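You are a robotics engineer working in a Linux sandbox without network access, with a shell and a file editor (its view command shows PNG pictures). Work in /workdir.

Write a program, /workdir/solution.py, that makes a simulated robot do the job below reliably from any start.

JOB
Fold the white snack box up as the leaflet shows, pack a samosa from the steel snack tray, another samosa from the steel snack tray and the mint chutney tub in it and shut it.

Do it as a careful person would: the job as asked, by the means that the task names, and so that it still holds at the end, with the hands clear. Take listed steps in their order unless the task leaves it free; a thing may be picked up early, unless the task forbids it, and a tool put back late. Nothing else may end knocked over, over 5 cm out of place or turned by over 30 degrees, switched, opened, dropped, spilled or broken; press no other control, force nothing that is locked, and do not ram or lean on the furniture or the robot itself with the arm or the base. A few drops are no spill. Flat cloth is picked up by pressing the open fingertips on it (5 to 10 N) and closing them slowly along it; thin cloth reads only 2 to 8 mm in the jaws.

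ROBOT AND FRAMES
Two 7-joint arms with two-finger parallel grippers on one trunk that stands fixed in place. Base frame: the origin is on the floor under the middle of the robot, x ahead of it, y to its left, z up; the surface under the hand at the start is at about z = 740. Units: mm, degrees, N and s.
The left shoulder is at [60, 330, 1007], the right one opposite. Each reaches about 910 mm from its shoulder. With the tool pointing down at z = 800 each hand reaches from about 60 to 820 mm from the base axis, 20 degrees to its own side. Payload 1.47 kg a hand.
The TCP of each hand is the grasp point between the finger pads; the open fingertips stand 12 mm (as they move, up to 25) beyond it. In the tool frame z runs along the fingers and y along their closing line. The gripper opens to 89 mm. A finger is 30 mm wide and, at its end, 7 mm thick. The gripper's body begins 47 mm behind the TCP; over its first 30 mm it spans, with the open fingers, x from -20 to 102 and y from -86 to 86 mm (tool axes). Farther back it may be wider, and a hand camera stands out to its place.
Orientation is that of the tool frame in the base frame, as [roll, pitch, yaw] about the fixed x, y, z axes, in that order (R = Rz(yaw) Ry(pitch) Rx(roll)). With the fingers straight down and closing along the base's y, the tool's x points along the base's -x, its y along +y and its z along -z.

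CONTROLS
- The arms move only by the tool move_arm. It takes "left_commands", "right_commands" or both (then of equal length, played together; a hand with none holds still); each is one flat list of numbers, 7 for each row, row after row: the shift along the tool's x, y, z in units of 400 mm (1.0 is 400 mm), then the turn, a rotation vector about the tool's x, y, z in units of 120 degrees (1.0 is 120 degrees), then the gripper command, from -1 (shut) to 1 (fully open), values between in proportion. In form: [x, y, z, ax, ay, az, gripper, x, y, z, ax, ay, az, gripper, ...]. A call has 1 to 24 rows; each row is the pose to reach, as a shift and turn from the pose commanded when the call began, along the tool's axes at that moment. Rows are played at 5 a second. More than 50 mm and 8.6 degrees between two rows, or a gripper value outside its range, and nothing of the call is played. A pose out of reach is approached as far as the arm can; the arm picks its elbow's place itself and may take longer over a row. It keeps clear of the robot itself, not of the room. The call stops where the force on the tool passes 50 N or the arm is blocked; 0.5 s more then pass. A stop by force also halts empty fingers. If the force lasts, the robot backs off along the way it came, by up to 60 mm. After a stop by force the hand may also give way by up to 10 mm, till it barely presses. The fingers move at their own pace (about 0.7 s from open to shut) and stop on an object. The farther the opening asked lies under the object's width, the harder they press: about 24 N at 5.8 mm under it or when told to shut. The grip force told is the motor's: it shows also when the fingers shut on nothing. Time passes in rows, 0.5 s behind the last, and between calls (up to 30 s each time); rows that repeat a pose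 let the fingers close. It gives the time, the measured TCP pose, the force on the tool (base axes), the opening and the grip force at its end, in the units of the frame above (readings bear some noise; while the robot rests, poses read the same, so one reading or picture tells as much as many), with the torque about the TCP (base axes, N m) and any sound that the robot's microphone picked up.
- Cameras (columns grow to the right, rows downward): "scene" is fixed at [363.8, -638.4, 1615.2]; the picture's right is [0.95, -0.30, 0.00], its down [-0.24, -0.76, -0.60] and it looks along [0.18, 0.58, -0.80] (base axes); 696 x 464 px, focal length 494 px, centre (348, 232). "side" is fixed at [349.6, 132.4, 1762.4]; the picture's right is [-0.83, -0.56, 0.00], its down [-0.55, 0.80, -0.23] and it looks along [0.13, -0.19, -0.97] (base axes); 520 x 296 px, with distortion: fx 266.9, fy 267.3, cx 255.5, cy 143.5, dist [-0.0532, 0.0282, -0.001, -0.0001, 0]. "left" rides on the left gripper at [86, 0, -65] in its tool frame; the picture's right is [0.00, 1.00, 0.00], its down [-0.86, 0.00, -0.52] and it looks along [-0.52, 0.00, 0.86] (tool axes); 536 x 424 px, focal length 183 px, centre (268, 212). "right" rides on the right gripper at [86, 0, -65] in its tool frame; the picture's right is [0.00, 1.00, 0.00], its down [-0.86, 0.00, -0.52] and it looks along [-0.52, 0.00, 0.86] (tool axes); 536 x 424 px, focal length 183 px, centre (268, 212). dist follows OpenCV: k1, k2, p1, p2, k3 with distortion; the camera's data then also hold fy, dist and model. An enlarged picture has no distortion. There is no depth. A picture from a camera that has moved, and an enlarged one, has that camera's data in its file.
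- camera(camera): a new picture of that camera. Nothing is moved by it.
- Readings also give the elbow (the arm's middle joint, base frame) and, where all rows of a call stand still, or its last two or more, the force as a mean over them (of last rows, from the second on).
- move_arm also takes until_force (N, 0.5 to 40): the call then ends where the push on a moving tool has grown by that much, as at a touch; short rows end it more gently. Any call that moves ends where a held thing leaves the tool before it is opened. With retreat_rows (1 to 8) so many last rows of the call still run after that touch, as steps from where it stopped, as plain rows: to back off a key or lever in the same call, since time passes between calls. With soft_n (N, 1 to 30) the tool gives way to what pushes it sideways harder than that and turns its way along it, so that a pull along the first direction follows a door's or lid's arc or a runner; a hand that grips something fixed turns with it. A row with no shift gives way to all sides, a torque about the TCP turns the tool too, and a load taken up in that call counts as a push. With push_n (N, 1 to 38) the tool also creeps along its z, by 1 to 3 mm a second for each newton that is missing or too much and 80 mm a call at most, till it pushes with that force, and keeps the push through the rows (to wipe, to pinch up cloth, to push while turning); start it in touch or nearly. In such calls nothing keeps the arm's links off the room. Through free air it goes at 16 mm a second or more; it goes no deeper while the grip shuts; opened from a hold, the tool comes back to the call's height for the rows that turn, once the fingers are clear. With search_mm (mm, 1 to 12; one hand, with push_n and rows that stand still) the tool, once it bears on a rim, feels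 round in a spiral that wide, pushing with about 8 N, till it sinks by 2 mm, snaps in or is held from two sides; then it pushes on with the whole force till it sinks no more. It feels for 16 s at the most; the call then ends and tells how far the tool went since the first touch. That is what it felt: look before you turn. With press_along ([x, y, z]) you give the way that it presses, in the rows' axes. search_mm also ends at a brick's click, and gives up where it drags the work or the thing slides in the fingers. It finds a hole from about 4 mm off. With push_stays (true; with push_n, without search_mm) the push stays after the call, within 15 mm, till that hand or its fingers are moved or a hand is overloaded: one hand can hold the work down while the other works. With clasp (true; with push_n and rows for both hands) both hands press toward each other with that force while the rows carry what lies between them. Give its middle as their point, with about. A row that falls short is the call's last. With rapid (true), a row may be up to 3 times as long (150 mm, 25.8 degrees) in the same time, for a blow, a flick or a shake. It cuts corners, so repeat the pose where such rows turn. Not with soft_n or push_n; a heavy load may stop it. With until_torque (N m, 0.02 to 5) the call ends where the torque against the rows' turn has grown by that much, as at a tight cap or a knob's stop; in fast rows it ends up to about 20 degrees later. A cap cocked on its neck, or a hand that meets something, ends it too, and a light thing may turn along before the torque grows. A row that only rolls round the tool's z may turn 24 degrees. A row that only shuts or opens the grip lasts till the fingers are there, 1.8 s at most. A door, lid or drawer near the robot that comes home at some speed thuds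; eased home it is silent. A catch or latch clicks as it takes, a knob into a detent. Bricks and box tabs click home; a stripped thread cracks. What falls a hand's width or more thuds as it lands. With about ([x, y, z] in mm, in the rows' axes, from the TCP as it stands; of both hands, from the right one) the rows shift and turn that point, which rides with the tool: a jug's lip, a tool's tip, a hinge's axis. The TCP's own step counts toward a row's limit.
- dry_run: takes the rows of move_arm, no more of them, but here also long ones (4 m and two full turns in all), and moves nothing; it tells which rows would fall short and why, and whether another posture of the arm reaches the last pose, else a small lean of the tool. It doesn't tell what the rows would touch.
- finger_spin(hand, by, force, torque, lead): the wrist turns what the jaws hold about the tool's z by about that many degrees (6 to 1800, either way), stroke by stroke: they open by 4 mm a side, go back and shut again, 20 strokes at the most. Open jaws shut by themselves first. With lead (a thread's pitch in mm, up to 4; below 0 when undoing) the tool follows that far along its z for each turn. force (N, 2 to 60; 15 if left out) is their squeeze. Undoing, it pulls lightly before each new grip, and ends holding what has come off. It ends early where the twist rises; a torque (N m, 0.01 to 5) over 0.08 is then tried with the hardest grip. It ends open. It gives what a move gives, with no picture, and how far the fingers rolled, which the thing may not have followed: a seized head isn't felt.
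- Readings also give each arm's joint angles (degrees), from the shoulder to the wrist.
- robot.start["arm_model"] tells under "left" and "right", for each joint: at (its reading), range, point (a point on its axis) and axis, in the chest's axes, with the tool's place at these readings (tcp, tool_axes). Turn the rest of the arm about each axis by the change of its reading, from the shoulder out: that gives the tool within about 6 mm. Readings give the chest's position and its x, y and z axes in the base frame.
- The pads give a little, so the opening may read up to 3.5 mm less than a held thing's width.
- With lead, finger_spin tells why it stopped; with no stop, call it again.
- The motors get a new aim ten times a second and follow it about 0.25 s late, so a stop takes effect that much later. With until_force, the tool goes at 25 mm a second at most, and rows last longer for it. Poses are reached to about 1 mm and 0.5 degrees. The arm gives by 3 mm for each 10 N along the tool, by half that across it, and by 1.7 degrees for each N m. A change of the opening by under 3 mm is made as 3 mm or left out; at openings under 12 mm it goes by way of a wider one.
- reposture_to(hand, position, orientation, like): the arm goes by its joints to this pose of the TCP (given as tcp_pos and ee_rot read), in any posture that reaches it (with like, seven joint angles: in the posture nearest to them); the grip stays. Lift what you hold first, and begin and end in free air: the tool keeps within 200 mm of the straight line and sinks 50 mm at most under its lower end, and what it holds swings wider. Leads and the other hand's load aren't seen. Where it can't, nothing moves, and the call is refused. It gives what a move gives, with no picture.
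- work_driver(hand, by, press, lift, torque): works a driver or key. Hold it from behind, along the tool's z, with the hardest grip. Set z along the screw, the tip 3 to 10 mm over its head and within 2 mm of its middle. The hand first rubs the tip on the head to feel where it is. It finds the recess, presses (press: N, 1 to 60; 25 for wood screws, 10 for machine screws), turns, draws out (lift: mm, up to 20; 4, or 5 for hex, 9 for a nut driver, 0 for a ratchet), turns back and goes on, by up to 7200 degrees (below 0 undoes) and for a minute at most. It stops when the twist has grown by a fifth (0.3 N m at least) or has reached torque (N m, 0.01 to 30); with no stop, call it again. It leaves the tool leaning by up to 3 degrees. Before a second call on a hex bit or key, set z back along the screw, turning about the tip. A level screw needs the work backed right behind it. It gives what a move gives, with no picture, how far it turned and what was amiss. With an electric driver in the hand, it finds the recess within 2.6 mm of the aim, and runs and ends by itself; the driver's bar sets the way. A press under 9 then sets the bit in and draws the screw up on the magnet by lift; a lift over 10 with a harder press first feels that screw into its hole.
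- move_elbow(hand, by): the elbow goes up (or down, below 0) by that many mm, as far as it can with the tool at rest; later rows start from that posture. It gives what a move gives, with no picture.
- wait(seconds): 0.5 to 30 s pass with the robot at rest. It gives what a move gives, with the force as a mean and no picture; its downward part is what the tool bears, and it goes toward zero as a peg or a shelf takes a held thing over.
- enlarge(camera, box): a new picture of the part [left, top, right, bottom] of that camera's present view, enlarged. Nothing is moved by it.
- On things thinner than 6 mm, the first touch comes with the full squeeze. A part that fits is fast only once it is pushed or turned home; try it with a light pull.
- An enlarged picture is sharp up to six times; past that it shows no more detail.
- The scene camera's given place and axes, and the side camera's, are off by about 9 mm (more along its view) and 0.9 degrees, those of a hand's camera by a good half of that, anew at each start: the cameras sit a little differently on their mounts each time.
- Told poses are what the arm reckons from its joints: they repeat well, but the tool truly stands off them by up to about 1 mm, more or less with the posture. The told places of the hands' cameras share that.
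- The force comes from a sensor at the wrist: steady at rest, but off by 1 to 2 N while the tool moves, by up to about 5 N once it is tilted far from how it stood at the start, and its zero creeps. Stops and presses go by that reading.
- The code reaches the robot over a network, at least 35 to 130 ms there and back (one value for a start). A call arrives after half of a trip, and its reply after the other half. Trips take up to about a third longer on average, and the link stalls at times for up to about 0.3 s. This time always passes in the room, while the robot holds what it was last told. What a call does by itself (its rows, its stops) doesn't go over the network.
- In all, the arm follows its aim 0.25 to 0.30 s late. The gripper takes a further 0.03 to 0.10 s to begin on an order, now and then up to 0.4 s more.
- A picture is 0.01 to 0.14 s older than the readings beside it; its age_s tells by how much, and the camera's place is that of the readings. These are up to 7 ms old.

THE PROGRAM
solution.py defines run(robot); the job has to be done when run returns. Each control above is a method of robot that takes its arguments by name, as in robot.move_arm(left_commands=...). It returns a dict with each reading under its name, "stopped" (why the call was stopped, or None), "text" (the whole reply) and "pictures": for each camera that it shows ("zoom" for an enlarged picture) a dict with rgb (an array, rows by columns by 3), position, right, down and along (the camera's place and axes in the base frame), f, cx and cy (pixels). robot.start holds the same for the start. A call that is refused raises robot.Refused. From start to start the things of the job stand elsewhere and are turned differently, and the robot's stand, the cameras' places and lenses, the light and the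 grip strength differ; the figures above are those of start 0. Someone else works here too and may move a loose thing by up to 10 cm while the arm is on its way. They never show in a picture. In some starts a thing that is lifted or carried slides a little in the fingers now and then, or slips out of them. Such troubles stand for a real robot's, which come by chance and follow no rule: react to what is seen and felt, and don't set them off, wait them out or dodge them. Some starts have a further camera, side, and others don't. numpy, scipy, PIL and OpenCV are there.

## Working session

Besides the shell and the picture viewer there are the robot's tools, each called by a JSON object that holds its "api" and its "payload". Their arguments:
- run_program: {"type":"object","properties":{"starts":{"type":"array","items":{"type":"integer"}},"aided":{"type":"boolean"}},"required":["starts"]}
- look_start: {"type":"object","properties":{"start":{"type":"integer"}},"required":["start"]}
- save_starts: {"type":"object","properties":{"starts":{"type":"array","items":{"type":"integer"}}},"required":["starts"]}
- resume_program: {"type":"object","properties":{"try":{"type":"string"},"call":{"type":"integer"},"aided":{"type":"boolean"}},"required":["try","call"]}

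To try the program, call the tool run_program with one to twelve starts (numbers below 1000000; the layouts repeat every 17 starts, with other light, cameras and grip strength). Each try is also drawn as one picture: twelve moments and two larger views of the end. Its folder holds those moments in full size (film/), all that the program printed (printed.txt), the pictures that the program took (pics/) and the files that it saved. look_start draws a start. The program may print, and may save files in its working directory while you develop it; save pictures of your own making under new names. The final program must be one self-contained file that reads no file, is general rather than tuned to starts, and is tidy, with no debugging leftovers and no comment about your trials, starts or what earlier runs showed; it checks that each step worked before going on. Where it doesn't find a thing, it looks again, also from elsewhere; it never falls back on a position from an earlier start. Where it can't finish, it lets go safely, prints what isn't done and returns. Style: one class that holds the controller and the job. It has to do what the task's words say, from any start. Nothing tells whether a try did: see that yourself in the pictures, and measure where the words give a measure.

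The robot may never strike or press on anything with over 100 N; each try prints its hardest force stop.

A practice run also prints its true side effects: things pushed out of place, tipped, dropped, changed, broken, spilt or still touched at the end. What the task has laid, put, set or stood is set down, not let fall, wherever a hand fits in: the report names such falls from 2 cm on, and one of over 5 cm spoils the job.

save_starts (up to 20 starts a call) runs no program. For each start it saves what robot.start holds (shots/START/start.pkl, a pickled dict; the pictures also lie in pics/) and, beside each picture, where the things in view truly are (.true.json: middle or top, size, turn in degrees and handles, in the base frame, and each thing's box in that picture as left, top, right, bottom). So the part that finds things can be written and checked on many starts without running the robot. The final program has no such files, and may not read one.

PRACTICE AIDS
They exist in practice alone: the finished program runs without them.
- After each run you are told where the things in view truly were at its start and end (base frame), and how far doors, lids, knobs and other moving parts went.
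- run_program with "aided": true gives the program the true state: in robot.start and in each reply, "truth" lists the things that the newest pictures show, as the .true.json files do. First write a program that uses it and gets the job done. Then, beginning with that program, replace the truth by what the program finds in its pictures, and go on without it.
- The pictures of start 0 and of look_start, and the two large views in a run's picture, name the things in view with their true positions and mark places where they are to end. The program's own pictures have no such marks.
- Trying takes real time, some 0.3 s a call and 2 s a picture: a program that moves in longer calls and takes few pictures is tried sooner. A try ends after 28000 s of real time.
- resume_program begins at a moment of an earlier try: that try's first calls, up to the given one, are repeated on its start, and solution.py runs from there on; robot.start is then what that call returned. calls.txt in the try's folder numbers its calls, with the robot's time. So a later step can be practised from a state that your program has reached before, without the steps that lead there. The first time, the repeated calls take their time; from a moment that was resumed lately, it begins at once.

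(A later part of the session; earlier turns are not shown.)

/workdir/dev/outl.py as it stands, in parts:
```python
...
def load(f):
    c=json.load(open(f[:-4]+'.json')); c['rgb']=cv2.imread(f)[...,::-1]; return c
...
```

{"api": "run_program", "payload": {"starts": [8], "aided": true}}

```text
start 8: the program ran to its end; ended at 102 s after 60 calls; force stops 0; side effects: none; picture: runs/019_start8/film.png
truly, at the start (base frame, mm): white snack box middle [407.0, -139.0, 741.0], turned 172.0 degrees; samosa middle [629.0, 284.0, 754.0], turned -180.0 degrees; white snack box inside top [407.0, -140.0, 742.0], turned 172.0 degrees; samosa middle [623.0, 200.0, 754.0], turned -130.0 degrees; mint chutney tub middle [605.0, 114.0, 756.0], turned 172.0 degrees; white snack box left side middle [530.0, -155.0, 741.0], turned to 0.0 degrees (shut 90.0, open 0.0); white snack box left back ear middle [516.0, -261.0, 741.0], turned to 0.0 degrees (shut 90.0, open 0.0); white snack box left front ear middle [544.0, -50.0, 741.0], turned to -0.0 degrees (shut 90.0, open 0.0); white snack box back wall middle [393.0, -245.0, 741.0], turned to -0.0 degrees (shut 90.0, open 0.0); white snack box left lid wing middle [492.0, -368.0, 741.0], turned to 0.0 degrees (shut 90.0, open 0.0); snack box leaflet middle [807.0, -105.0, 873.0], turned -90.0 degrees; white snack box front wall middle [422.0, -32.0, 741.0], turned to -0.0 degrees (shut 90.0, open 0.0); white snack box lid middle [379.0, -348.0, 741.0], turned to 0.0 degrees (shut 90.0, open 0.0); white snack box wall top middle [426.0, -2.0, 741.0], turned to -0.0 degrees (shut 90.0, open 0.0); steel snack tray middle [617.0, 203.0, 746.0], turned 172.0 degrees; white snack box inner wall middle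 [430.0, 28.0, 741.0], turned to -0.0 degrees (shut 90.0, open 0.0)
truly, at the end (base frame, mm): white snack box middle [410.0, -139.0, 741.0], turned 172.0 degrees; samosa middle [629.0, 284.0, 754.0], turned -180.0 degrees; white snack box inside top [410.0, -140.0, 742.0], turned 172.0 degrees; samosa middle [623.0, 200.0, 754.0], turned -130.0 degrees; mint chutney tub middle [605.0, 114.0, 756.0], turned 172.0 degrees; white snack box lid middle [381.0, -349.0, 741.0], turned to 0.0 degrees (shut 90.0, open 0.0); white snack box inner wall middle [433.0, 27.0, 741.0], turned to -0.0 degrees (shut 90.0, open 0.0); white snack box lid flap middle [368.0, -448.0, 741.0], turned to 0.0 degrees (shut 90.0, open 0.0); white snack box left lid wing middle [494.0, -368.0, 741.0], turned to 0.0 degrees (shut 90.0, open 0.0); white snack box wall top middle [428.0, -2.0, 741.0], turned to -0.0 degrees (shut 90.0, open 0.0); white snack box back wall middle [395.0, -246.0, 741.0], turned to -0.0 degrees (shut 90.0, open 0.0); white snack box right lid wing middle [267.0, -337.0, 741.0], turned to 0.0 degrees (shut 90.0, open 0.0); white snack box front wall middle [424.0, -32.0, 741.0], turned to 0.0 degrees (shut 90.0, open 0.0); white snack box left back ear middle [518.0, -262.0, 741.0], turned to 0.0 degrees (shut 90.0, open 0.0); white snack box left front ear middle [547.0, -50.0, 741.0], turned to 0.1 degrees (shut 90.0, open 0.0); steel snack tray middle [617.0, 203.0, 746.0], turned 172.0 degrees
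truly, parts that move: white snack box left side turns from 90 (shut) to 0 (open) degrees: 0 at the start, 0 to 0 on the way, 0 at the end; white snack box left back ear turns from 90 (shut) to 0 (open) degrees: 0 at the start, 0 to 0.1 on the way, 0 at the end; white snack box left front ear turns from 90 (shut) to 0 (open) degrees: -0 at the start, -0 to 0.1 on the way, 0.1 at the end; white snack box back wall turns from 90 (shut) to 0 (open) degrees: -0 at the start, -0.1 to 0.1 on the way, -0 at the end; white snack box left lid wing turns from 90 (shut) to 0 (open) degrees: 0 at the start, 0 to 0 on the way, 0 at the end; white snack box front wall turns from 90 (shut) to 0 (open) degrees: -0 at the start, -0 to -0 on the way, 0 at the end; white snack box lid turns from 90 (shut) to 0 (open) degrees: 0 at the start, 0 to 0 on the way, 0 at the end; white snack box wall top turns from 90 (shut) to 0 (open) degrees: -0 at the start, -0 to -0 on the way, -0 at the end
e top t60 | l [ 67.8 -49.7  25.4] F[-0.1 -0.1 -0.2] w24 | r [30.4 74.7  2.1] F[ 1.8  0.8 10.5] w61 ||  @410,-139,741 y172 t0
side free t61 | l [125.3 -49.9  50. ] F[ 0.  -0.1 -0.3] w24 | r [30.4 74.7  2.1] F[ 2.   0.8 10.1] w61 ||  @410,-139,741 y172 t0
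ear 90 t66 | l [131.2 -91.3  32.4] F[ 0.  -0.1 -0.2] w60 | r [30.4 74.7  2.1] F[1.8 0.9 9.9] w61 ||  @410,-139,741 y172 t0
ear 150 t68 | l [143.6 -35.6  32.4] F[-0.   0.1 -0.3] w60 | r [30.4 74.7  2.1] F[1.7 0.7 9.9] w61 ||  @410,-139,741 y172 t0
ear pinch t70 | l [ 97.9 -31.4  32. ] F[ 0.   0.  -0.3] w12 | r [30.3 74.7  2.1] F[ 1.9  0.8 10.1] w61 ||  @410,-139,741 y172 t0
ear free t71 | l [120.6 -31.5  66.7] F[ 0.1 -0.2 -0.3] w35 | r [30.3 74.7  2.1] F[ 1.8  0.9 10.1] w61 ||  @410,-139,741 y172 t0
STOPPED stopped in row 2 (right hand): the held thing left the tool; the commanded pose is now the measured one
 t72 | l [120.2 -31.8  66.2] F[-0.2 -0.  -0.3] w35 | r [32.1 73.6 61.7] F[ 0.2 -0.2 -0.1] w60 ||  @410,-139,741 y172 t0
hold t77 | l [ 30.2 -54.9   2.5] F[ 1.5 -1.3  5.4] w60 | r [32.  73.6 61.9] F[0.1 0.  0. ] w60 ||  @410,-139,741 y172 t0
ear 90 t82 | l [ 30.3 -54.7   2.4] F[ 0.5 -0.7  5.2] w60 | r [-70.1  92.1  32.2] F[ 0.2  0.3 -0.1] w60 ||  @410,-139,741 y172 t0
ear 150 t84 | l [ 30.3 -54.7   2.4] F[ 0.4 -0.7  5.3] w60 | r [-83.2  36.8  31.4] F[0.2 0.3 0. ] w60 ||  @410,-139,741 y172 t0
ear pinch t85 | l [ 30.3 -54.6   2.4] F[ 0.4 -0.8  5.1] w60 | r [-85.1  32.5  32. ] F[ 0.2  0.3 -0.3] w12 ||  @410,-139,741 y172 t0
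ear free t87 | l [ 30.2 -54.7   2.4] F[ 0.5 -0.8  5.2] w60 | r [-85.2  33.   65.9] F[0.2 0.3 0.1] w35 ||  @410,-139,741 y172 t0
SHORT right 24.2 mm 0.3 deg [-139.0, 50.7, 159.0, 181.0, -21.3, 49.9, 139.7] ["right hand out of reach, approached as far as the arm can: row 11 (row 11: the arm would meet the robot's body; short by 24.0 mm and 0.0 degrees)"]
ear 90 t93 | l [ 30.1 -54.5   2.4] F[ 0.4 -0.5  5. ] w60 | r [130.   91.7  32. ] F[-0.   0.2 -0.3] w60 ||  @410,-139,741 y172 t0
ear 150 t95 | l [ 30.3 -54.5   2.5] F[ 0.3 -0.4  5. ] w60 | r [142.9  35.8  32.5] F[-0.   0.3  0. ] w60 ||  @410,-139,741 y172 t0
ear pinch t97 | l [ 30.2 -54.4   2.5] F[ 0.3 -0.4  5. ] w60 | r [96.8 32.5 32.2] F[-0.   0.3 -0.2] w12 ||  @410,-139,741 y172 t0
ear free t98 | l [ 30.1 -54.5   2.5] F[ 0.4 -0.8  5. ] w60 | r [120.2  32.2  66.5] F[ 0.2  0.3 -0.1] w35 ||  @410,-139,741 y172 t0
end t102 | l [   0.6 -250.   109.5] F[ 0.1  0.1 -0.1] w40 | r [ -0.9 230.  109.7] F[0.5 0.3 0.1] w40 ||  @410,-139,741 y172 t0
```

```bash
cd /workdir; cat $(ls -d runs/*|tail -1)/printed.txt
```

```text
z0 {'right': np.float64(0.5154251682896529), 'left': np.float64(0.615425168289562)} squeeze [4.3, 2.1] ||  @407,-139,741 y172 t0
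10 [-0.3, -0.2] ||  @409,-139,741 y172 t0
top [0.0, -0.4] ||  @409,-139,741 y172 t0
free ||  @409,-139,741 y172 t0
hold t30 | l [   0.7 -249.9  110.2] F[ 0.   0.  -0.2] w40 | r [30.  75.2  2.1] F[ 2.9  1.3 11.2] w61 ||  @409,-139,741 y172 t0
side 50 t36 | l [-107.2  -51.    29.4] F[0.1 0.  0. ] w24 | r [29.7 75.   2.2] F[ 2.6  1.1 10.8] w61 ||  @410,-139,741 y172 t0
side top t39 | l [-42.6 -50.4  25.4] F[ 0.1 -0.3 -0.2] w24 | r [29.7 75.   2.2] F[ 2.4  0.9 10.6] w61 ||  @410,-139,741 y172 t0
side free t40 | l [-100.4  -50.2   49.9] F[ 0.3 -0.2 -0.2] w24 | r [29.7 75.   2.2] F[ 2.5  1.2 10.3] w61 ||  @410,-139,741 y172 t0
ear 90 t45 | l [-69.4 -92.   32. ] F[ 0.  -0.2 -0.1] w60 | r [30.6 75.   2.1] F[ 2.4  0.9 10.6] w61 ||  @410,-139,741 y172 t0
ear 150 t47 | l [-83.  -36.2  31.2] F[-0.1 -0.1 -0.1] w60 | r [30.6 75.   2.1] F[ 2.3  0.7 10.2] w61 ||  @410,-139,741 y172 t0
ear pinch t49 | l [-84.  -32.   31.9] F[ 0.   0.  -0.2] w12 | r [30.6 75.   2.1] F[ 2.3  0.9 10.4] w61 ||  @410,-139,741 y172 t0
ear free t50 | l [-84.6 -31.8  65.5] F[ 0.  -0.2 -0.2] w35 | r [30.5 75.   2.1] F[ 2.   0.9 10. ] w61 ||  @410,-139,741 y172 t0
side 50 t57 | l [132.  -49.3  30.5] F[ 0.   0.  -0.4] w24 | r [30.3 75.   2. ] F[ 2.2  0.7 10.3] w61 ||  @410,-139,741 y172 t0
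side top t60 | l [ 67.8 -49.7  25.4] F[-0.1 -0.1 -0.2] w24 | r [30.4 74.7  2.1] F[ 1.8  0.8 10.5] w61 ||  @410,-139,741 y172 t0
side free t61 | l [125.3 -49.9  50. ] F[ 0.  -0.1 -0.3] w24 | r [30.4 74.7  2.1] F[ 2.   0.8 10.1] w61 ||  @410,-139,741 y172 t0
ear 90 t66 | l [131.2 -91.3  32.4] F[ 0.  -0.1 -0.2] w60 | r [30.4 74.7  2.1] F[1.8 0.9 9.9] w61 ||  @410,-139,741 y172 t0
ear 150 t68 | l [143.6 -35.6  32.4] F[-0.   0.1 -0.3] w60 | r [30.4 74.7  2.1] F[1.7 0.7 9.9] w61 ||  @410,-139,741 y172 t0
ear pinch t70 | l [ 97.9 -31.4  32. ] F[ 0.   0.  -0.3] w12 | r [30.3 74.7  2.1] F[ 1.9  0.8 10.1] w61 ||  @410,-139,741 y172 t0
ear free t71 | l [120.6 -31.5  66.7] F[ 0.1 -0.2 -0.3] w35 | r [30.3 74.7  2.1] F[ 1.8  0.9 10.1] w61 ||  @410,-139,741 y172 t0
STOPPED stopped in row 2 (right hand): the held thing left the tool; the commanded pose is now the measured one
 t72 | l [120.2 -31.8  66.2] F[-0.2 -0.  -0.3] w35 | r [32.1 73.6 61.7] F[ 0.2 -0.2 -0.1] w60 ||  @410,-139,741 y172 t0
hold t77 | l [ 30.2 -54.9   2.5] F[ 1.5 -1.3  5.4] w60 | r [32.  73.6 61.9] F[0.1 0.  0. ] w60 ||  @410,-139,741 y172 t0
ear 90 t82 | l [ 30.3 -54.7   2.4] F[ 0.5 -0.7  5.2] w60 | r [-70.1  92.1  32.2] F[ 0.2  0.3 -0.1] w60 ||  @410,-139,741 y172 t0
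ear 150 t84 | l [ 30.3 -54.7   2.4] F[ 0.4 -0.7  5.3] w60 | r [-83.2  36.8  31.4] F[0.2 0.3 0. ] w60 ||  @410,-139,741 y172 t0
ear pinch t85 | l [ 30.3 -54.6   2.4] F[ 0.4 -0.8  5.1] w60 | r [-85.1  32.5  32. ] F[ 0.2  0.3 -0.3] w12 ||  @410,-139,741 y172 t0
ear free t87 | l [ 30.2 -54.7   2.4] F[ 0.5 -0.8  5.2] w60 | r [-85.2  33.   65.9] F[0.2 0.3 0.1] w35 ||  @410,-139,741 y172 t0
SHORT right 24.2 mm 0.3 deg [-139.0, 50.7, 159.0, 181.0, -21.3, 49.9, 139.7] ["right hand out of reach, approached as far as the arm can: row 11 (row 11: the arm would meet the robot's body; short by 24.0 mm and 0.0 degrees)"]
ear 90 t93 | l [ 30.1 -54.5   2.4] F[ 0.4 -0.5  5. ] w60 | r [130.   91.7  32. ] F[-0.   0.2 -0.3] w60 ||  @410,-139,741 y172 t0
ear 150 t95 | l [ 30.3 -54.5   2.5] F[ 0.3 -0.4  5. ] w60 | r [142.9  35.8  32.5] F[-0.   0.3  0. ] w60 ||  @410,-139,741 y172 t0
ear pinch t97 | l [ 30.2 -54.4   2.5] F[ 0.3 -0.4  5. ] w60 | r [96.8 32.5 32.2] F[-0.   0.3 -0.2] w12 ||  @410,-139,741 y172 t0
ear free t98 | l [ 30.1 -54.5   2.5] F[ 0.4 -0.8  5. ] w60 | r [120.2  32.2  66.5] F[ 0.2  0.3 -0.1] w35 ||  @410,-139,741 y172 t0
end t102 | l [   0.6 -250.   109.5] F[ 0.1  0.1 -0.1] w40 | r [ -0.9 230.  109.7] F[0.5 0.3 0.1] w40 ||  @410,-139,741 y172 t0
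```

```bash
cd /workdir; ls; ls dev; cat dev/lib1.py
```

```text
dev
pics
runs
shots
solution.py
start0
t_geo.py
t_list.py
tile.py
v
e1.py
e2.py
e3.py
e4.py
e5.py
e6.py
e7.py
e8.py
e9.py
lib0.py
lib1.py
mk.sh
outl.py
s1.py
topv.py
import numpy as np, json, time
from scipy.spatial.transform import Rotation as Rot
np.set_printoptions(precision=1,suppress=True,linewidth=200)
def A(*a): return np.array(a,float)
def unit(v): return np.asarray(v,float)/np.linalg.norm(v)
def turn(ax,d): return Rot.from_rotvec(unit(ax)*np.radians(d)).as_matrix()
def cs(d): return np.cos(np.radians(d))
def sn(d): return np.sin(np.radians(d))
def wrap(d): return (d+180)%360-180
def heading(v): return np.degrees(np.arctan2(v[1],v[0]))
UP=A(0,0,1); TABLE=740.
H=('left','right')
SHOULDER={'left':A(60,330,1007),'right':A(60,-330,1007)}
def tip_length(w): return 12+np.sqrt(55**2-(w/2-9)**2)-42.04
class Bot:
    def __init__(s,robot):
        s.r=robot; s.last=robot.start; s.truth={}; s.nshort=0
        s.p={};s.R={};s.w={}
        s.note(robot.start)
        if 'left_tcp_pos' not in s.last: s.note(robot.wait(seconds=0.5))
        for h in H:
            s.sync(h); s.w[h]=0 if s.last[h+'_grip_force']>5 else s.last[h+'_grip_width']
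        s.locate()
    def note(s,r):
        if 'left_tcp_pos' in r: s.last=r
        for t in r.get('truth') or []:
            s.truth[t['name'].replace('white snack box ','')]=t
        return r
    def pos(s,h): return np.array(s.last[h+'_tcp_pos'],float)
    def rot(s,h): return Rot.from_euler('xyz',s.last[h+'_ee_rot'],degrees=True).as_matrix()
    def force(s,h): return np.array(s.last[h+'_force'],float)
    def sync(s,h): s.p[h]=s.pos(h); s.R[h]=s.rot(h)
    def rows(s,paths,step,rate):
        n=max(len(v) for v in paths.values())
        cur={h:(s.p[h],s.R[h],s.w[h]) for h in paths}; out={h:[] for h in paths}
        for i in range(n):
            nxt={}
            for h,v in paths.items():
                q=list(v[min(i,len(v)-1)])+[None]*3
                nxt[h]=tuple(cur[h][k] if q[k] is None else q[k] for k in range(3))
            rv={h:Rot.from_matrix(cur[h][1].T@nxt[h][1]).as_rotvec() for h in paths}
            m=max(1,*[int(np.ceil(max(np.linalg.norm(nxt[h][0]-cur[h][0])/step,np.degrees(np.linalg.norm(rv[h]))/rate)-1e-6)) for h in paths])
            for h in paths:
                for f in np.arange(1,m+1)/m:
                    out[h].append((cur[h][0]+(nxt[h][0]-cur[h][0])*f,cur[h][1]@Rot.from_rotvec(rv[h]*f).as_matrix(),cur[h][2]+(nxt[h][2]-cur[h][2])*f))
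            cur=nxt
        return out
    def enc(s,h,rows):
        o=[]
        for p,R,w in rows:
            o+=[*(s.R[h].T@(p-s.p[h])/400),*(np.degrees(Rot.from_matrix(s.R[h].T@R).as_rotvec())/120),np.clip(w/44.5-1,-1,1)]
        return [float(x) for x in o]
    def play(s,paths,step=45,rate=8.4,**kw):
        rows=s.rows(paths,step,rate); n=len(next(iter(rows.values())))
        per=int(np.ceil(n/np.ceil(n/24)))
        for i in range(0,n,per):
            j=min(n,i+per)
            r=s.note(s.r.move_arm(**{h+'_commands':s.enc(h,v[i:j]) for h,v in rows.items()},**kw))
            for h,v in rows.items(): s.p[h],s.R[h],s.w[h]=v[j-1]
            if r['stopped'] or 'push_n' in kw or 'soft_n' in kw:
                for h in rows: s.sync(h)
            for h in rows:
                e=np.linalg.norm(s.pos(h)-s.p[h]); a=np.degrees(Rot.from_matrix(s.rot(h).T@s.R[h]).magnitude())
                if e>3+0.6*np.linalg.norm(s.force(h)) or a>3.5:
                    print('SHORT',h,'%.1f mm %.1f deg'%(e,a),s.last[h+'_joint angles'],[l for l in r['text'].split('\n') if 'short' in l or 'reach' in l]); s.sync(h); s.nshort+=1
                    if s.nshort>3: raise SystemExit
            if r['stopped']:
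                if 'until_force' not in kw:
                    print('STOPPED',r['stopped']); s.show()
                    if 'left the tool' not in r['stopped']: raise SystemExit
                return r
        return r
    def locate(s):
        T=s.truth;b=T['white snack box']
        s.c=np.array(b['centre'],float); s.c[2]=TABLE
        ey=A(-sn(b['yaw']),cs(b['yaw']),0); ex=np.cross(ey,UP)
        s.mirror=ex[0]>0
        s.B=np.column_stack([-ex if s.mirror else ex,ey,UP])
        s.F,s.K=('right','left') if ey[1]>0 else H
    def P(s,x,y,z): return s.c+s.B@A(x,y,z)
    def tool(s,at,u,cam,w,lean=0,nod=0):
        """at: lower pad edge of the finger toward heading u (box frame); cam: heading near which the camera lies"""
        a=s.B@A(cs(u),sn(u),0); x=np.cross(a,UP); x*=np.sign(x@s.B@A(cs(cam),sn(cam),0))
        z=-UP
        a,z=a*cs(lean)+z*sn(lean),z*cs(lean)-a*sn(lean)
        x,z=x*cs(nod)+z*sn(nod),z*cs(nod)-x*sn(nod)
        return (s.P(*at)-a*w/2-z*tip_length(w),np.column_stack([x,np.cross(z,x),z]),w)
    def twist(s,h,p,R):
        tilt=Rot.align_vectors([-UP],[R[:,2]])[0].as_matrix()
        return wrap(heading(tilt@R[:,0])-heading(p-SHOULDER[h])),Rot.from_matrix(tilt.T).as_rotvec()
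    def route(s,h,goal,height):
        p0,R0=s.p[h],s.R[h]; p1,R1,w=goal
        a=A(p0[0],p0[1],max(p0[2],TABLE+height)); b=A(p1[0],p1[1],max(p1[2],TABLE+height))
        t0,v0=s.twist(h,p0,R0); t1,v1=s.twist(h,p1,R1)
        j7=s.last[h+'_joint angles'][6]*(1 if h=='left' else -1)
        t0+=360*round((j7-t0)/360)
        out=[(a,R0,None)]
        for f in (.25,.5,.75,1):
            p=a+(b-a)*f; yaw=heading(p-SHOULDER[h])+t0+(t1-t0)*f
            out.append((p,Rot.from_rotvec(v0+(v1-v0)*f).as_matrix()@turn(UP,yaw)@np.diag([1.,-1,-1]),w))
        return out+[goal]
    def travel(s,goals,height=130): return s.play({h:s.route(h,g,height) for h,g in goals.items()})
    def tipat(s,h,u):
        R=s.rot(h); w=s.last[h+'_grip_width']; a=R[:,1]*np.sign(R[:,1]@s.B@A(cs(u),sn(u),0))
        return s.B.T@(s.pos(h)+a*w/2+R[:,2]*tip_length(w)-s.c)
    def show(s,tag='',**us):
        l=s.last
        print(tag,'t%.0f'%l['time'],*[f"| {h[0]} {s.tipat(h,us.get(h,0))} F{s.B.T@s.force(h)} w{l[h+'_grip_width']:.0f}" for h in H],s.ang())
    def ang(s):
        b=s.truth['white snack box']
        def nm(k):
            k=k.replace('left','near' if s.mirror else 'far').replace('right','far' if s.mirror else 'near')
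            return {'lid':'lid','wall top':'top','inner wall':'inn','front wall':'front','back wall':'back'}.get(k) or ''.join(x[0] for x in k.split()).upper()
        return '|| '+' '.join(nm(k)+':%.0f'%v['now'] for k,v in sorted(s.truth.items()) if 'now' in v and abs(v['now'])>0.9)+' @%d,%d,%d y%d t%d'%(*b['centre'],b['yaw'],b['tilt'])
    def look(s,*cams):
        for c in cams or ('scene',): s.note(s.r.camera(camera=c))
```

```bash
cd /workdir; cat dev/s1.py; cat dev/e9.py; cat dev/mk.sh; cat shots/0/*.true.json | head -80; ls shots/0 shots/0/pics 2>/dev/null
```

```text
class Job(Bot):
    def park(s,h):
        y=-250 if h==s.F else 230
        return s.tool((0,y,110),0,90*np.sign(y),40)
    def clasp(s,pads,length,top=40):
        """pads: hand -> (point on the edge, outward heading, camera heading)"""
        def at(h,out,z):
            (x,y),u,cam=pads[h]; return s.tool((x+out*cs(u),y+out*sn(u),z),u,cam,86,lean=2)
        s.travel({h:at(h,7,6) for h in pads},height=70)
        z0={}; f0={h:s.force(h) for h in pads}
        for h in pads:
            s.play({h:[at(h,7,-6)]},step=2,until_force=3); z0[h]=s.pos(h)[2]-at(h,7,0)[0][2]
        def push(): return [round(float((s.force(h)-f0[h])@s.B@A(cs(pads[h][1]),sn(pads[h][1]),0)),1) for h in pads]
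        s.play({h:[at(h,6,z0[h]-2),at(h,-3,z0[h]-2)] for h in pads},step=1.5); print('z0',z0,'squeeze',push(),s.ang())
        def arc(h,angles): return [at(h,length*(cs(a)-1)-3,z0[h]+length*sn(a)) for a in angles]
        s.play({h:arc(h,[0,5,10]) for h in pads},step=1); print('10',push(),s.ang())
        s.play({h:arc(h,np.arange(12.5,top+1,2.5)) for h in pads},step=3); print('top',push(),s.ang())
        s.play({h:[at(h,8,length*sn(top))] for h in pads},step=10); print('free',s.ang())
    def hold(s,h,x,y,u,cam,depth=3.5,w=60):
        at=lambda z: s.tool((x+w/2*cs(u),y+w/2*sn(u),z),u,cam,w)
        s.travel({h:at(6)},height=100)
        s.play({h:[at(-5)]},step=2,until_force=3)
        s.play({h:[(s.p[h]-UP*depth,)]},step=2); s.show('hold')
    def rise(s,h,z=100): s.play({h:[(A(*s.p[h][:2],TABLE+z),)]})
    def bend_side(s,h,sg,y,cam,rest=20):
        at=lambda x,z: s.tool((sg*x,y,z),90-90*sg,cam,24)
        s.travel({h:at(156,6)},height=100)
        path=[at(96+56*cs(a)-.5,56*sn(a)-13) for a in np.arange(rest,51,5)]
        s.play({h:path},step=4); s.show('side 50')
        path=[at(96+38*cs(a),1+38*sn(a)) for a in range(60,141,10)]
        s.play({h:path},step=8); s.show('side top')
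        s.play({h:[at(80,50),at(125,50)]},step=15); s.show('side free')
    def fold_ear(s,h,sg,sy,cam):
        at=lambda x,y,z=32,w=60: s.tool((sg*x,sy*y,z),90+90*sg,cam,w)
        s.travel({h:at(134,125)},height=100)
        s.play({h:[at(106+36*cs(90+e),92+36*sn(90+e)) for e in range(0,91,15)]},step=12); s.show('ear 90')
        s.play({h:[at(69,80),at(70,65),at(76,50),at(83,36)]},step=10); s.show('ear 150')
        s.play({h:[at(83,36,w=45),at(83,34,w=30),at(85,32,w=20),at(85,32,w=12),at(85,32,w=12)]},step=10); s.show('ear pinch')
        s.play({h:[at(85,32,w=35),at(85,32,66,w=35)]},step=15); s.show('ear free')
def run(robot):
    b=Job(robot); F,K=b.F,b.K
    b.clasp({K:((152,-50),0,90),F:((-152,-50),180,-90)},56)
    b.look('left','right'); b.locate()
    b.travel({F:b.park(F)})
    b.hold(K,0,75,0,90); b.locate()
    for sg in (-1,1):
        b.bend_side(F,sg,-50,-90); b.look(F); b.locate()
        b.fold_ear(F,sg,-1,-90); b.look(F,'scene'); b.locate()
    b.travel({K:b.park(K)})
    b.hold(F,0,-55,0,-90); b.locate()
    for sg in (-1,1):
        b.fold_ear(K,sg,1,90); b.look(K,'scene'); b.locate()
    b.travel({h:b.park(h) for h in H}); b.look('left','right','scene'); b.show('end')
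#!/bin/bash
cd /workdir/dev; cat "$@" > ../solution.py
shots/0:
pics
start.pkl

shots/0/pics:
000_left.json
000_left.png
000_left.true.json
000_right.json
000_right.png
000_right.true.json
000_scene.json
000_scene.png
000_scene.true.json
000_side.json
000_side.png
000_side.true.jsoncat: 'shots/0/*.true.json': No such file or directory
```

View /workdir/start0/pics/000_scene.png

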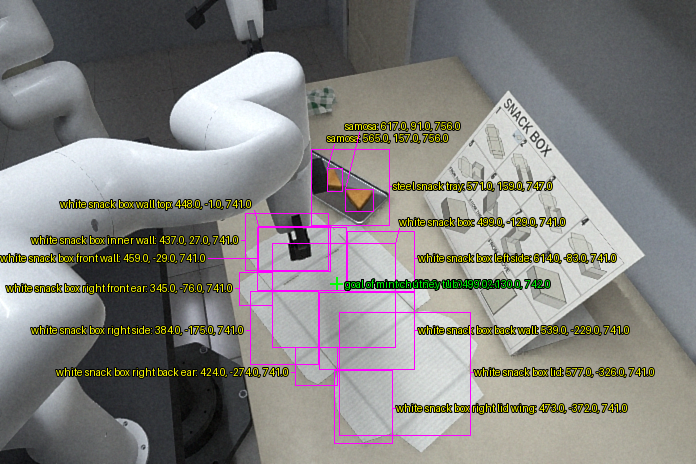

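```bash
cd /workdir; ls v runs runs/019*; cat runs/019*/printed.txt; python3 -c "
import json
d=json.load(open('shots/0/pics/000_scene.true.json'))
for t in (d if isinstance(d,list) else d.get('things',d)): print(t)
"
```

```text
runs:
002_start2
003_start16
004_start16
005_start16
006_start16
007_start2
008_start6
009_start6
010_start6
011_start6
012_start16
013_start16
014_start6
015_start16
015_start8
016_start16
017_start16
018_start16
019_start8

runs/019_start8:
calls.txt
film
film.png
pics
printed.txt
solution.py

v:
a.png
b.png
scenes0.png
scenes1.png
scenes2.png
top0.png
top1.png
z0 {'right': np.float64(0.5154251682896529), 'left': np.float64(0.615425168289562)} squeeze [4.3, 2.1] ||  @407,-139,741 y172 t0
10 [-0.3, -0.2] ||  @409,-139,741 y172 t0
top [0.0, -0.4] ||  @409,-139,741 y172 t0
free ||  @409,-139,741 y172 t0
hold t30 | l [   0.7 -249.9  110.2] F[ 0.   0.  -0.2] w40 | r [30.  75.2  2.1] F[ 2.9  1.3 11.2] w61 ||  @409,-139,741 y172 t0
side 50 t36 | l [-107.2  -51.    29.4] F[0.1 0.  0. ] w24 | r [29.7 75.   2.2] F[ 2.6  1.1 10.8] w61 ||  @410,-139,741 y172 t0
side top t39 | l [-42.6 -50.4  25.4] F[ 0.1 -0.3 -0.2] w24 | r [29.7 75.   2.2] F[ 2.4  0.9 10.6] w61 ||  @410,-139,741 y172 t0
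side free t40 | l [-100.4  -50.2   49.9] F[ 0.3 -0.2 -0.2] w24 | r [29.7 75.   2.2] F[ 2.5  1.2 10.3] w61 ||  @410,-139,741 y172 t0
ear 90 t45 | l [-69.4 -92.   32. ] F[ 0.  -0.2 -0.1] w60 | r [30.6 75.   2.1] F[ 2.4  0.9 10.6] w61 ||  @410,-139,741 y172 t0
ear 150 t47 | l [-83.  -36.2  31.2] F[-0.1 -0.1 -0.1] w60 | r [30.6 75.   2.1] F[ 2.3  0.7 10.2] w61 ||  @410,-139,741 y172 t0
ear pinch t49 | l [-84.  -32.   31.9] F[ 0.   0.  -0.2] w12 | r [30.6 75.   2.1] F[ 2.3  0.9 10.4] w61 ||  @410,-139,741 y172 t0
ear free t50 | l [-84.6 -31.8  65.5] F[ 0.  -0.2 -0.2] w35 | r [30.5 75.   2.1] F[ 2.   0.9 10. ] w61 ||  @410,-139,741 y172 t0
side 50 t57 | l [132.  -49.3  30.5] F[ 0.   0.  -0.4] w24 | r [30.3 75.   2. ] F[ 2.2  0.7 10.3] w61 ||  @410,-139,741 y172 t0
side top t60 | l [ 67.8 -49.7  25.4] F[-0.1 -0.1 -0.2] w24 | r [30.4 74.7  2.1] F[ 1.8  0.8 10.5] w61 ||  @410,-139,741 y172 t0
side free t61 | l [125.3 -49.9  50. ] F[ 0.  -0.1 -0.3] w24 | r [30.4 74.7  2.1] F[ 2.   0.8 10.1] w61 ||  @410,-139,741 y172 t0
ear 90 t66 | l [131.2 -91.3  32.4] F[ 0.  -0.1 -0.2] w60 | r [30.4 74.7  2.1] F[1.8 0.9 9.9] w61 ||  @410,-139,741 y172 t0
ear 150 t68 | l [143.6 -35.6  32.4] F[-0.   0.1 -0.3] w60 | r [30.4 74.7  2.1] F[1.7 0.7 9.9] w61 ||  @410,-139,741 y172 t0
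ear pinch t70 | l [ 97.9 -31.4  32. ] F[ 0.   0.  -0.3] w12 | r [30.3 74.7  2.1] F[ 1.9  0.8 10.1] w61 ||  @410,-139,741 y172 t0
ear free t71 | l [120.6 -31.5  66.7] F[ 0.1 -0.2 -0.3] w35 | r [30.3 74.7  2.1] F[ 1.8  0.9 10.1] w61 ||  @410,-139,741 y172 t0
STOPPED stopped in row 2 (right hand): the held thing left the tool; the commanded pose is now the measured one
 t72 | l [120.2 -31.8  66.2] F[-0.2 -0.  -0.3] w35 | r [32.1 73.6 61.7] F[ 0.2 -0.2 -0.1] w60 ||  @410,-139,741 y172 t0
hold t77 | l [ 30.2 -54.9   2.5] F[ 1.5 -1.3  5.4] w60 | r [32.  73.6 61.9] F[0.1 0.  0. ] w60 ||  @410,-139,741 y172 t0
ear 90 t82 | l [ 30.3 -54.7   2.4] F[ 0.5 -0.7  5.2] w60 | r [-70.1  92.1  32.2] F[ 0.2  0.3 -0.1] w60 ||  @410,-139,741 y172 t0
ear 150 t84 | l [ 30.3 -54.7   2.4] F[ 0.4 -0.7  5.3] w60 | r [-83.2  36.8  31.4] F[0.2 0.3 0. ] w60 ||  @410,-139,741 y172 t0
ear pinch t85 | l [ 30.3 -54.6   2.4] F[ 0.4 -0.8  5.1] w60 | r [-85.1  32.5  32. ] F[ 0.2  0.3 -0.3] w12 ||  @410,-139,741 y172 t0
ear free t87 | l [ 30.2 -54.7   2.4] F[ 0.5 -0.8  5.2] w60 | r [-85.2  33.   65.9] F[0.2 0.3 0.1] w35 ||  @410,-139,741 y172 t0
SHORT right 24.2 mm 0.3 deg [-139.0, 50.7, 159.0, 181.0, -21.3, 49.9, 139.7] ["right hand out of reach, approached as far as the arm can: row 11 (row 11: the arm would meet the robot's body; short by 24.0 mm and 0.0 degrees)"]
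ear 90 t93 | l [ 30.1 -54.5   2.4] F[ 0.4 -0.5  5. ] w60 | r [130.   91.7  32. ] F[-0.   0.2 -0.3] w60 ||  @410,-139,741 y172 t0
ear 150 t95 | l [ 30.3 -54.5   2.5] F[ 0.3 -0.4  5. ] w60 | r [142.9  35.8  32.5] F[-0.   0.3  0. ] w60 ||  @410,-139,741 y172 t0
ear pinch t97 | l [ 30.2 -54.4   2.5] F[ 0.3 -0.4  5. ] w60 | r [96.8 32.5 32.2] F[-0.   0.3 -0.2] w12 ||  @410,-139,741 y172 t0
ear free t98 | l [ 30.1 -54.5   2.5] F[ 0.4 -0.8  5. ] w60 | r [120.2  32.2  66.5] F[ 0.2  0.3 -0.1] w35 ||  @410,-139,741 y172 t0
end t102 | l [   0.6 -250.   109.5] F[ 0.1  0.1 -0.1] w40 | r [ -0.9 230.  109.7] F[0.5 0.3 0.1] w40 ||  @410,-139,741 y172 t0
{'name': 'white snack box', 'centre': [499.0, -129.0, 741.0], 'size': [192.0, 159.0, 2.0], 'yaw': -158.0, 'tilt': 0, 'foot_top_z': [740.0, 742.0], 'box': [272, 243, 395, 347]}
{'name': 'samosa', 'centre': [565.0, 157.0, 756.0], 'size': [63.0, 56.0, 21.0], 'yaw': 92.0, 'tilt': 1, 'foot_top_z': [744.0, 767.0], 'box': [327, 168, 342, 191]}
{'name': 'white snack box inside', 'top': [499.0, -130.0, 742.0], 'size': [166.0, 126.0], 'yaw': -158.0}
{'name': 'samosa', 'centre': [617.0, 91.0, 756.0], 'size': [63.0, 57.0, 21.0], 'yaw': 42.0, 'tilt': 1, 'foot_top_z': [744.0, 767.0], 'box': [345, 189, 373, 211]}
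{'name': 'mint chutney tub', 'centre': [520.0, 233.0, 757.0], 'size': [51.0, 51.0, 24.0], 'yaw': 34.0, 'tilt': 1, 'foot_top_z': [745.0, 769.0]}
{'name': 'white snack box right side', 'centre': [384.0, -175.0, 741.0], 'moves': 'turns', 'axis': [-0.37, 0.93, 0.0], 'pivot': [410.0, -165.0, 741.0], 'now': 0.0, 'shut_open': [90.0, 0.0], 'box': [250, 291, 318, 364]}
{'name': 'white snack box right back ear', 'centre': [424.0, -274.0, 741.0], 'handles': [[436.0, -293.0, 741.0]], 'moves': 'turns', 'axis': [-0.93, -0.37, 0.0], 'pivot': [412.0, -247.0, 741.0], 'now': -0.0, 'shut_open': [90.0, 0.0], 'box': [295, 347, 337, 385]}
{'name': 'white snack box back wall', 'centre': [539.0, -229.0, 741.0], 'moves': 'turns', 'axis': [-0.93, -0.37, 0.0], 'pivot': [529.0, -203.0, 741.0], 'now': -0.0, 'shut_open': [90.0, 0.0], 'box': [319, 292, 414, 369]}
{'name': 'white snack box right front ear', 'centre': [345.0, -76.0, 741.0], 'handles': [[340.0, -53.0, 741.0]], 'moves': 'turns', 'axis': [0.93, 0.37, 0.0], 'pivot': [355.0, -104.0, 741.0], 'now': 0.0, 'shut_open': [90.0, 0.0], 'box': [239, 272, 272, 305]}
{'name': 'white snack box front wall', 'centre': [459.0, -29.0, 741.0], 'moves': 'turns', 'axis': [0.93, 0.37, 0.0], 'pivot': [469.0, -55.0, 741.0], 'now': 0.0, 'shut_open': [90.0, 0.0], 'box': [257, 227, 346, 290]}
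{'name': 'white snack box wall top', 'centre': [448.0, -1.0, 741.0], 'moves': 'turns', 'axis': [0.93, 0.37, 0.0], 'pivot': [449.0, -3.0, 741.0], 'now': 0.0, 'shut_open': [90.0, 0.0], 'box': [258, 226, 330, 271]}
{'name': 'white snack box inner wall', 'centre': [437.0, 27.0, 741.0], 'handles': [[429.0, 45.0, 741.0]], 'moves': 'turns', 'axis': [0.93, 0.37, 0.0], 'pivot': [447.0, 1.0, 741.0], 'now': 0.0, 'shut_open': [90.0, 0.0], 'box': [245, 213, 328, 270]}
{'name': 'white snack box left side', 'centre': [614.0, -83.0, 741.0], 'moves': 'turns', 'axis': [0.37, -0.93, 0.0], 'pivot': [588.0, -94.0, 741.0], 'now': -0.2, 'shut_open': [90.0, 0.0], 'box': [347, 231, 414, 291]}
{'name': 'white snack box right lid wing', 'centre': [473.0, -372.0, 741.0], 'handles': [[460.0, -392.0, 741.0]], 'moves': 'turns', 'axis': [-0.37, 0.93, 0.0], 'pivot': [492.0, -360.0, 741.0], 'now': 0.0, 'shut_open': [90.0, 0.0], 'box': [334, 370, 392, 443]}
{'name': 'white snack box lid', 'centre': [577.0, -326.0, 741.0], 'moves': 'turns', 'axis': [-0.93, -0.37, 0.0], 'pivot': [549.0, -255.0, 741.0], 'now': -0.0, 'shut_open': [90.0, 0.0], 'box': [339, 312, 470, 435]}
{'name': 'steel snack tray', 'centre': [571.0, 159.0, 747.0], 'size': [120.0, 280.0, 12.0], 'yaw': 34.0, 'tilt': 1, 'foot_top_z': [740.0, 754.0], 'box': [311, 149, 389, 225]}
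```

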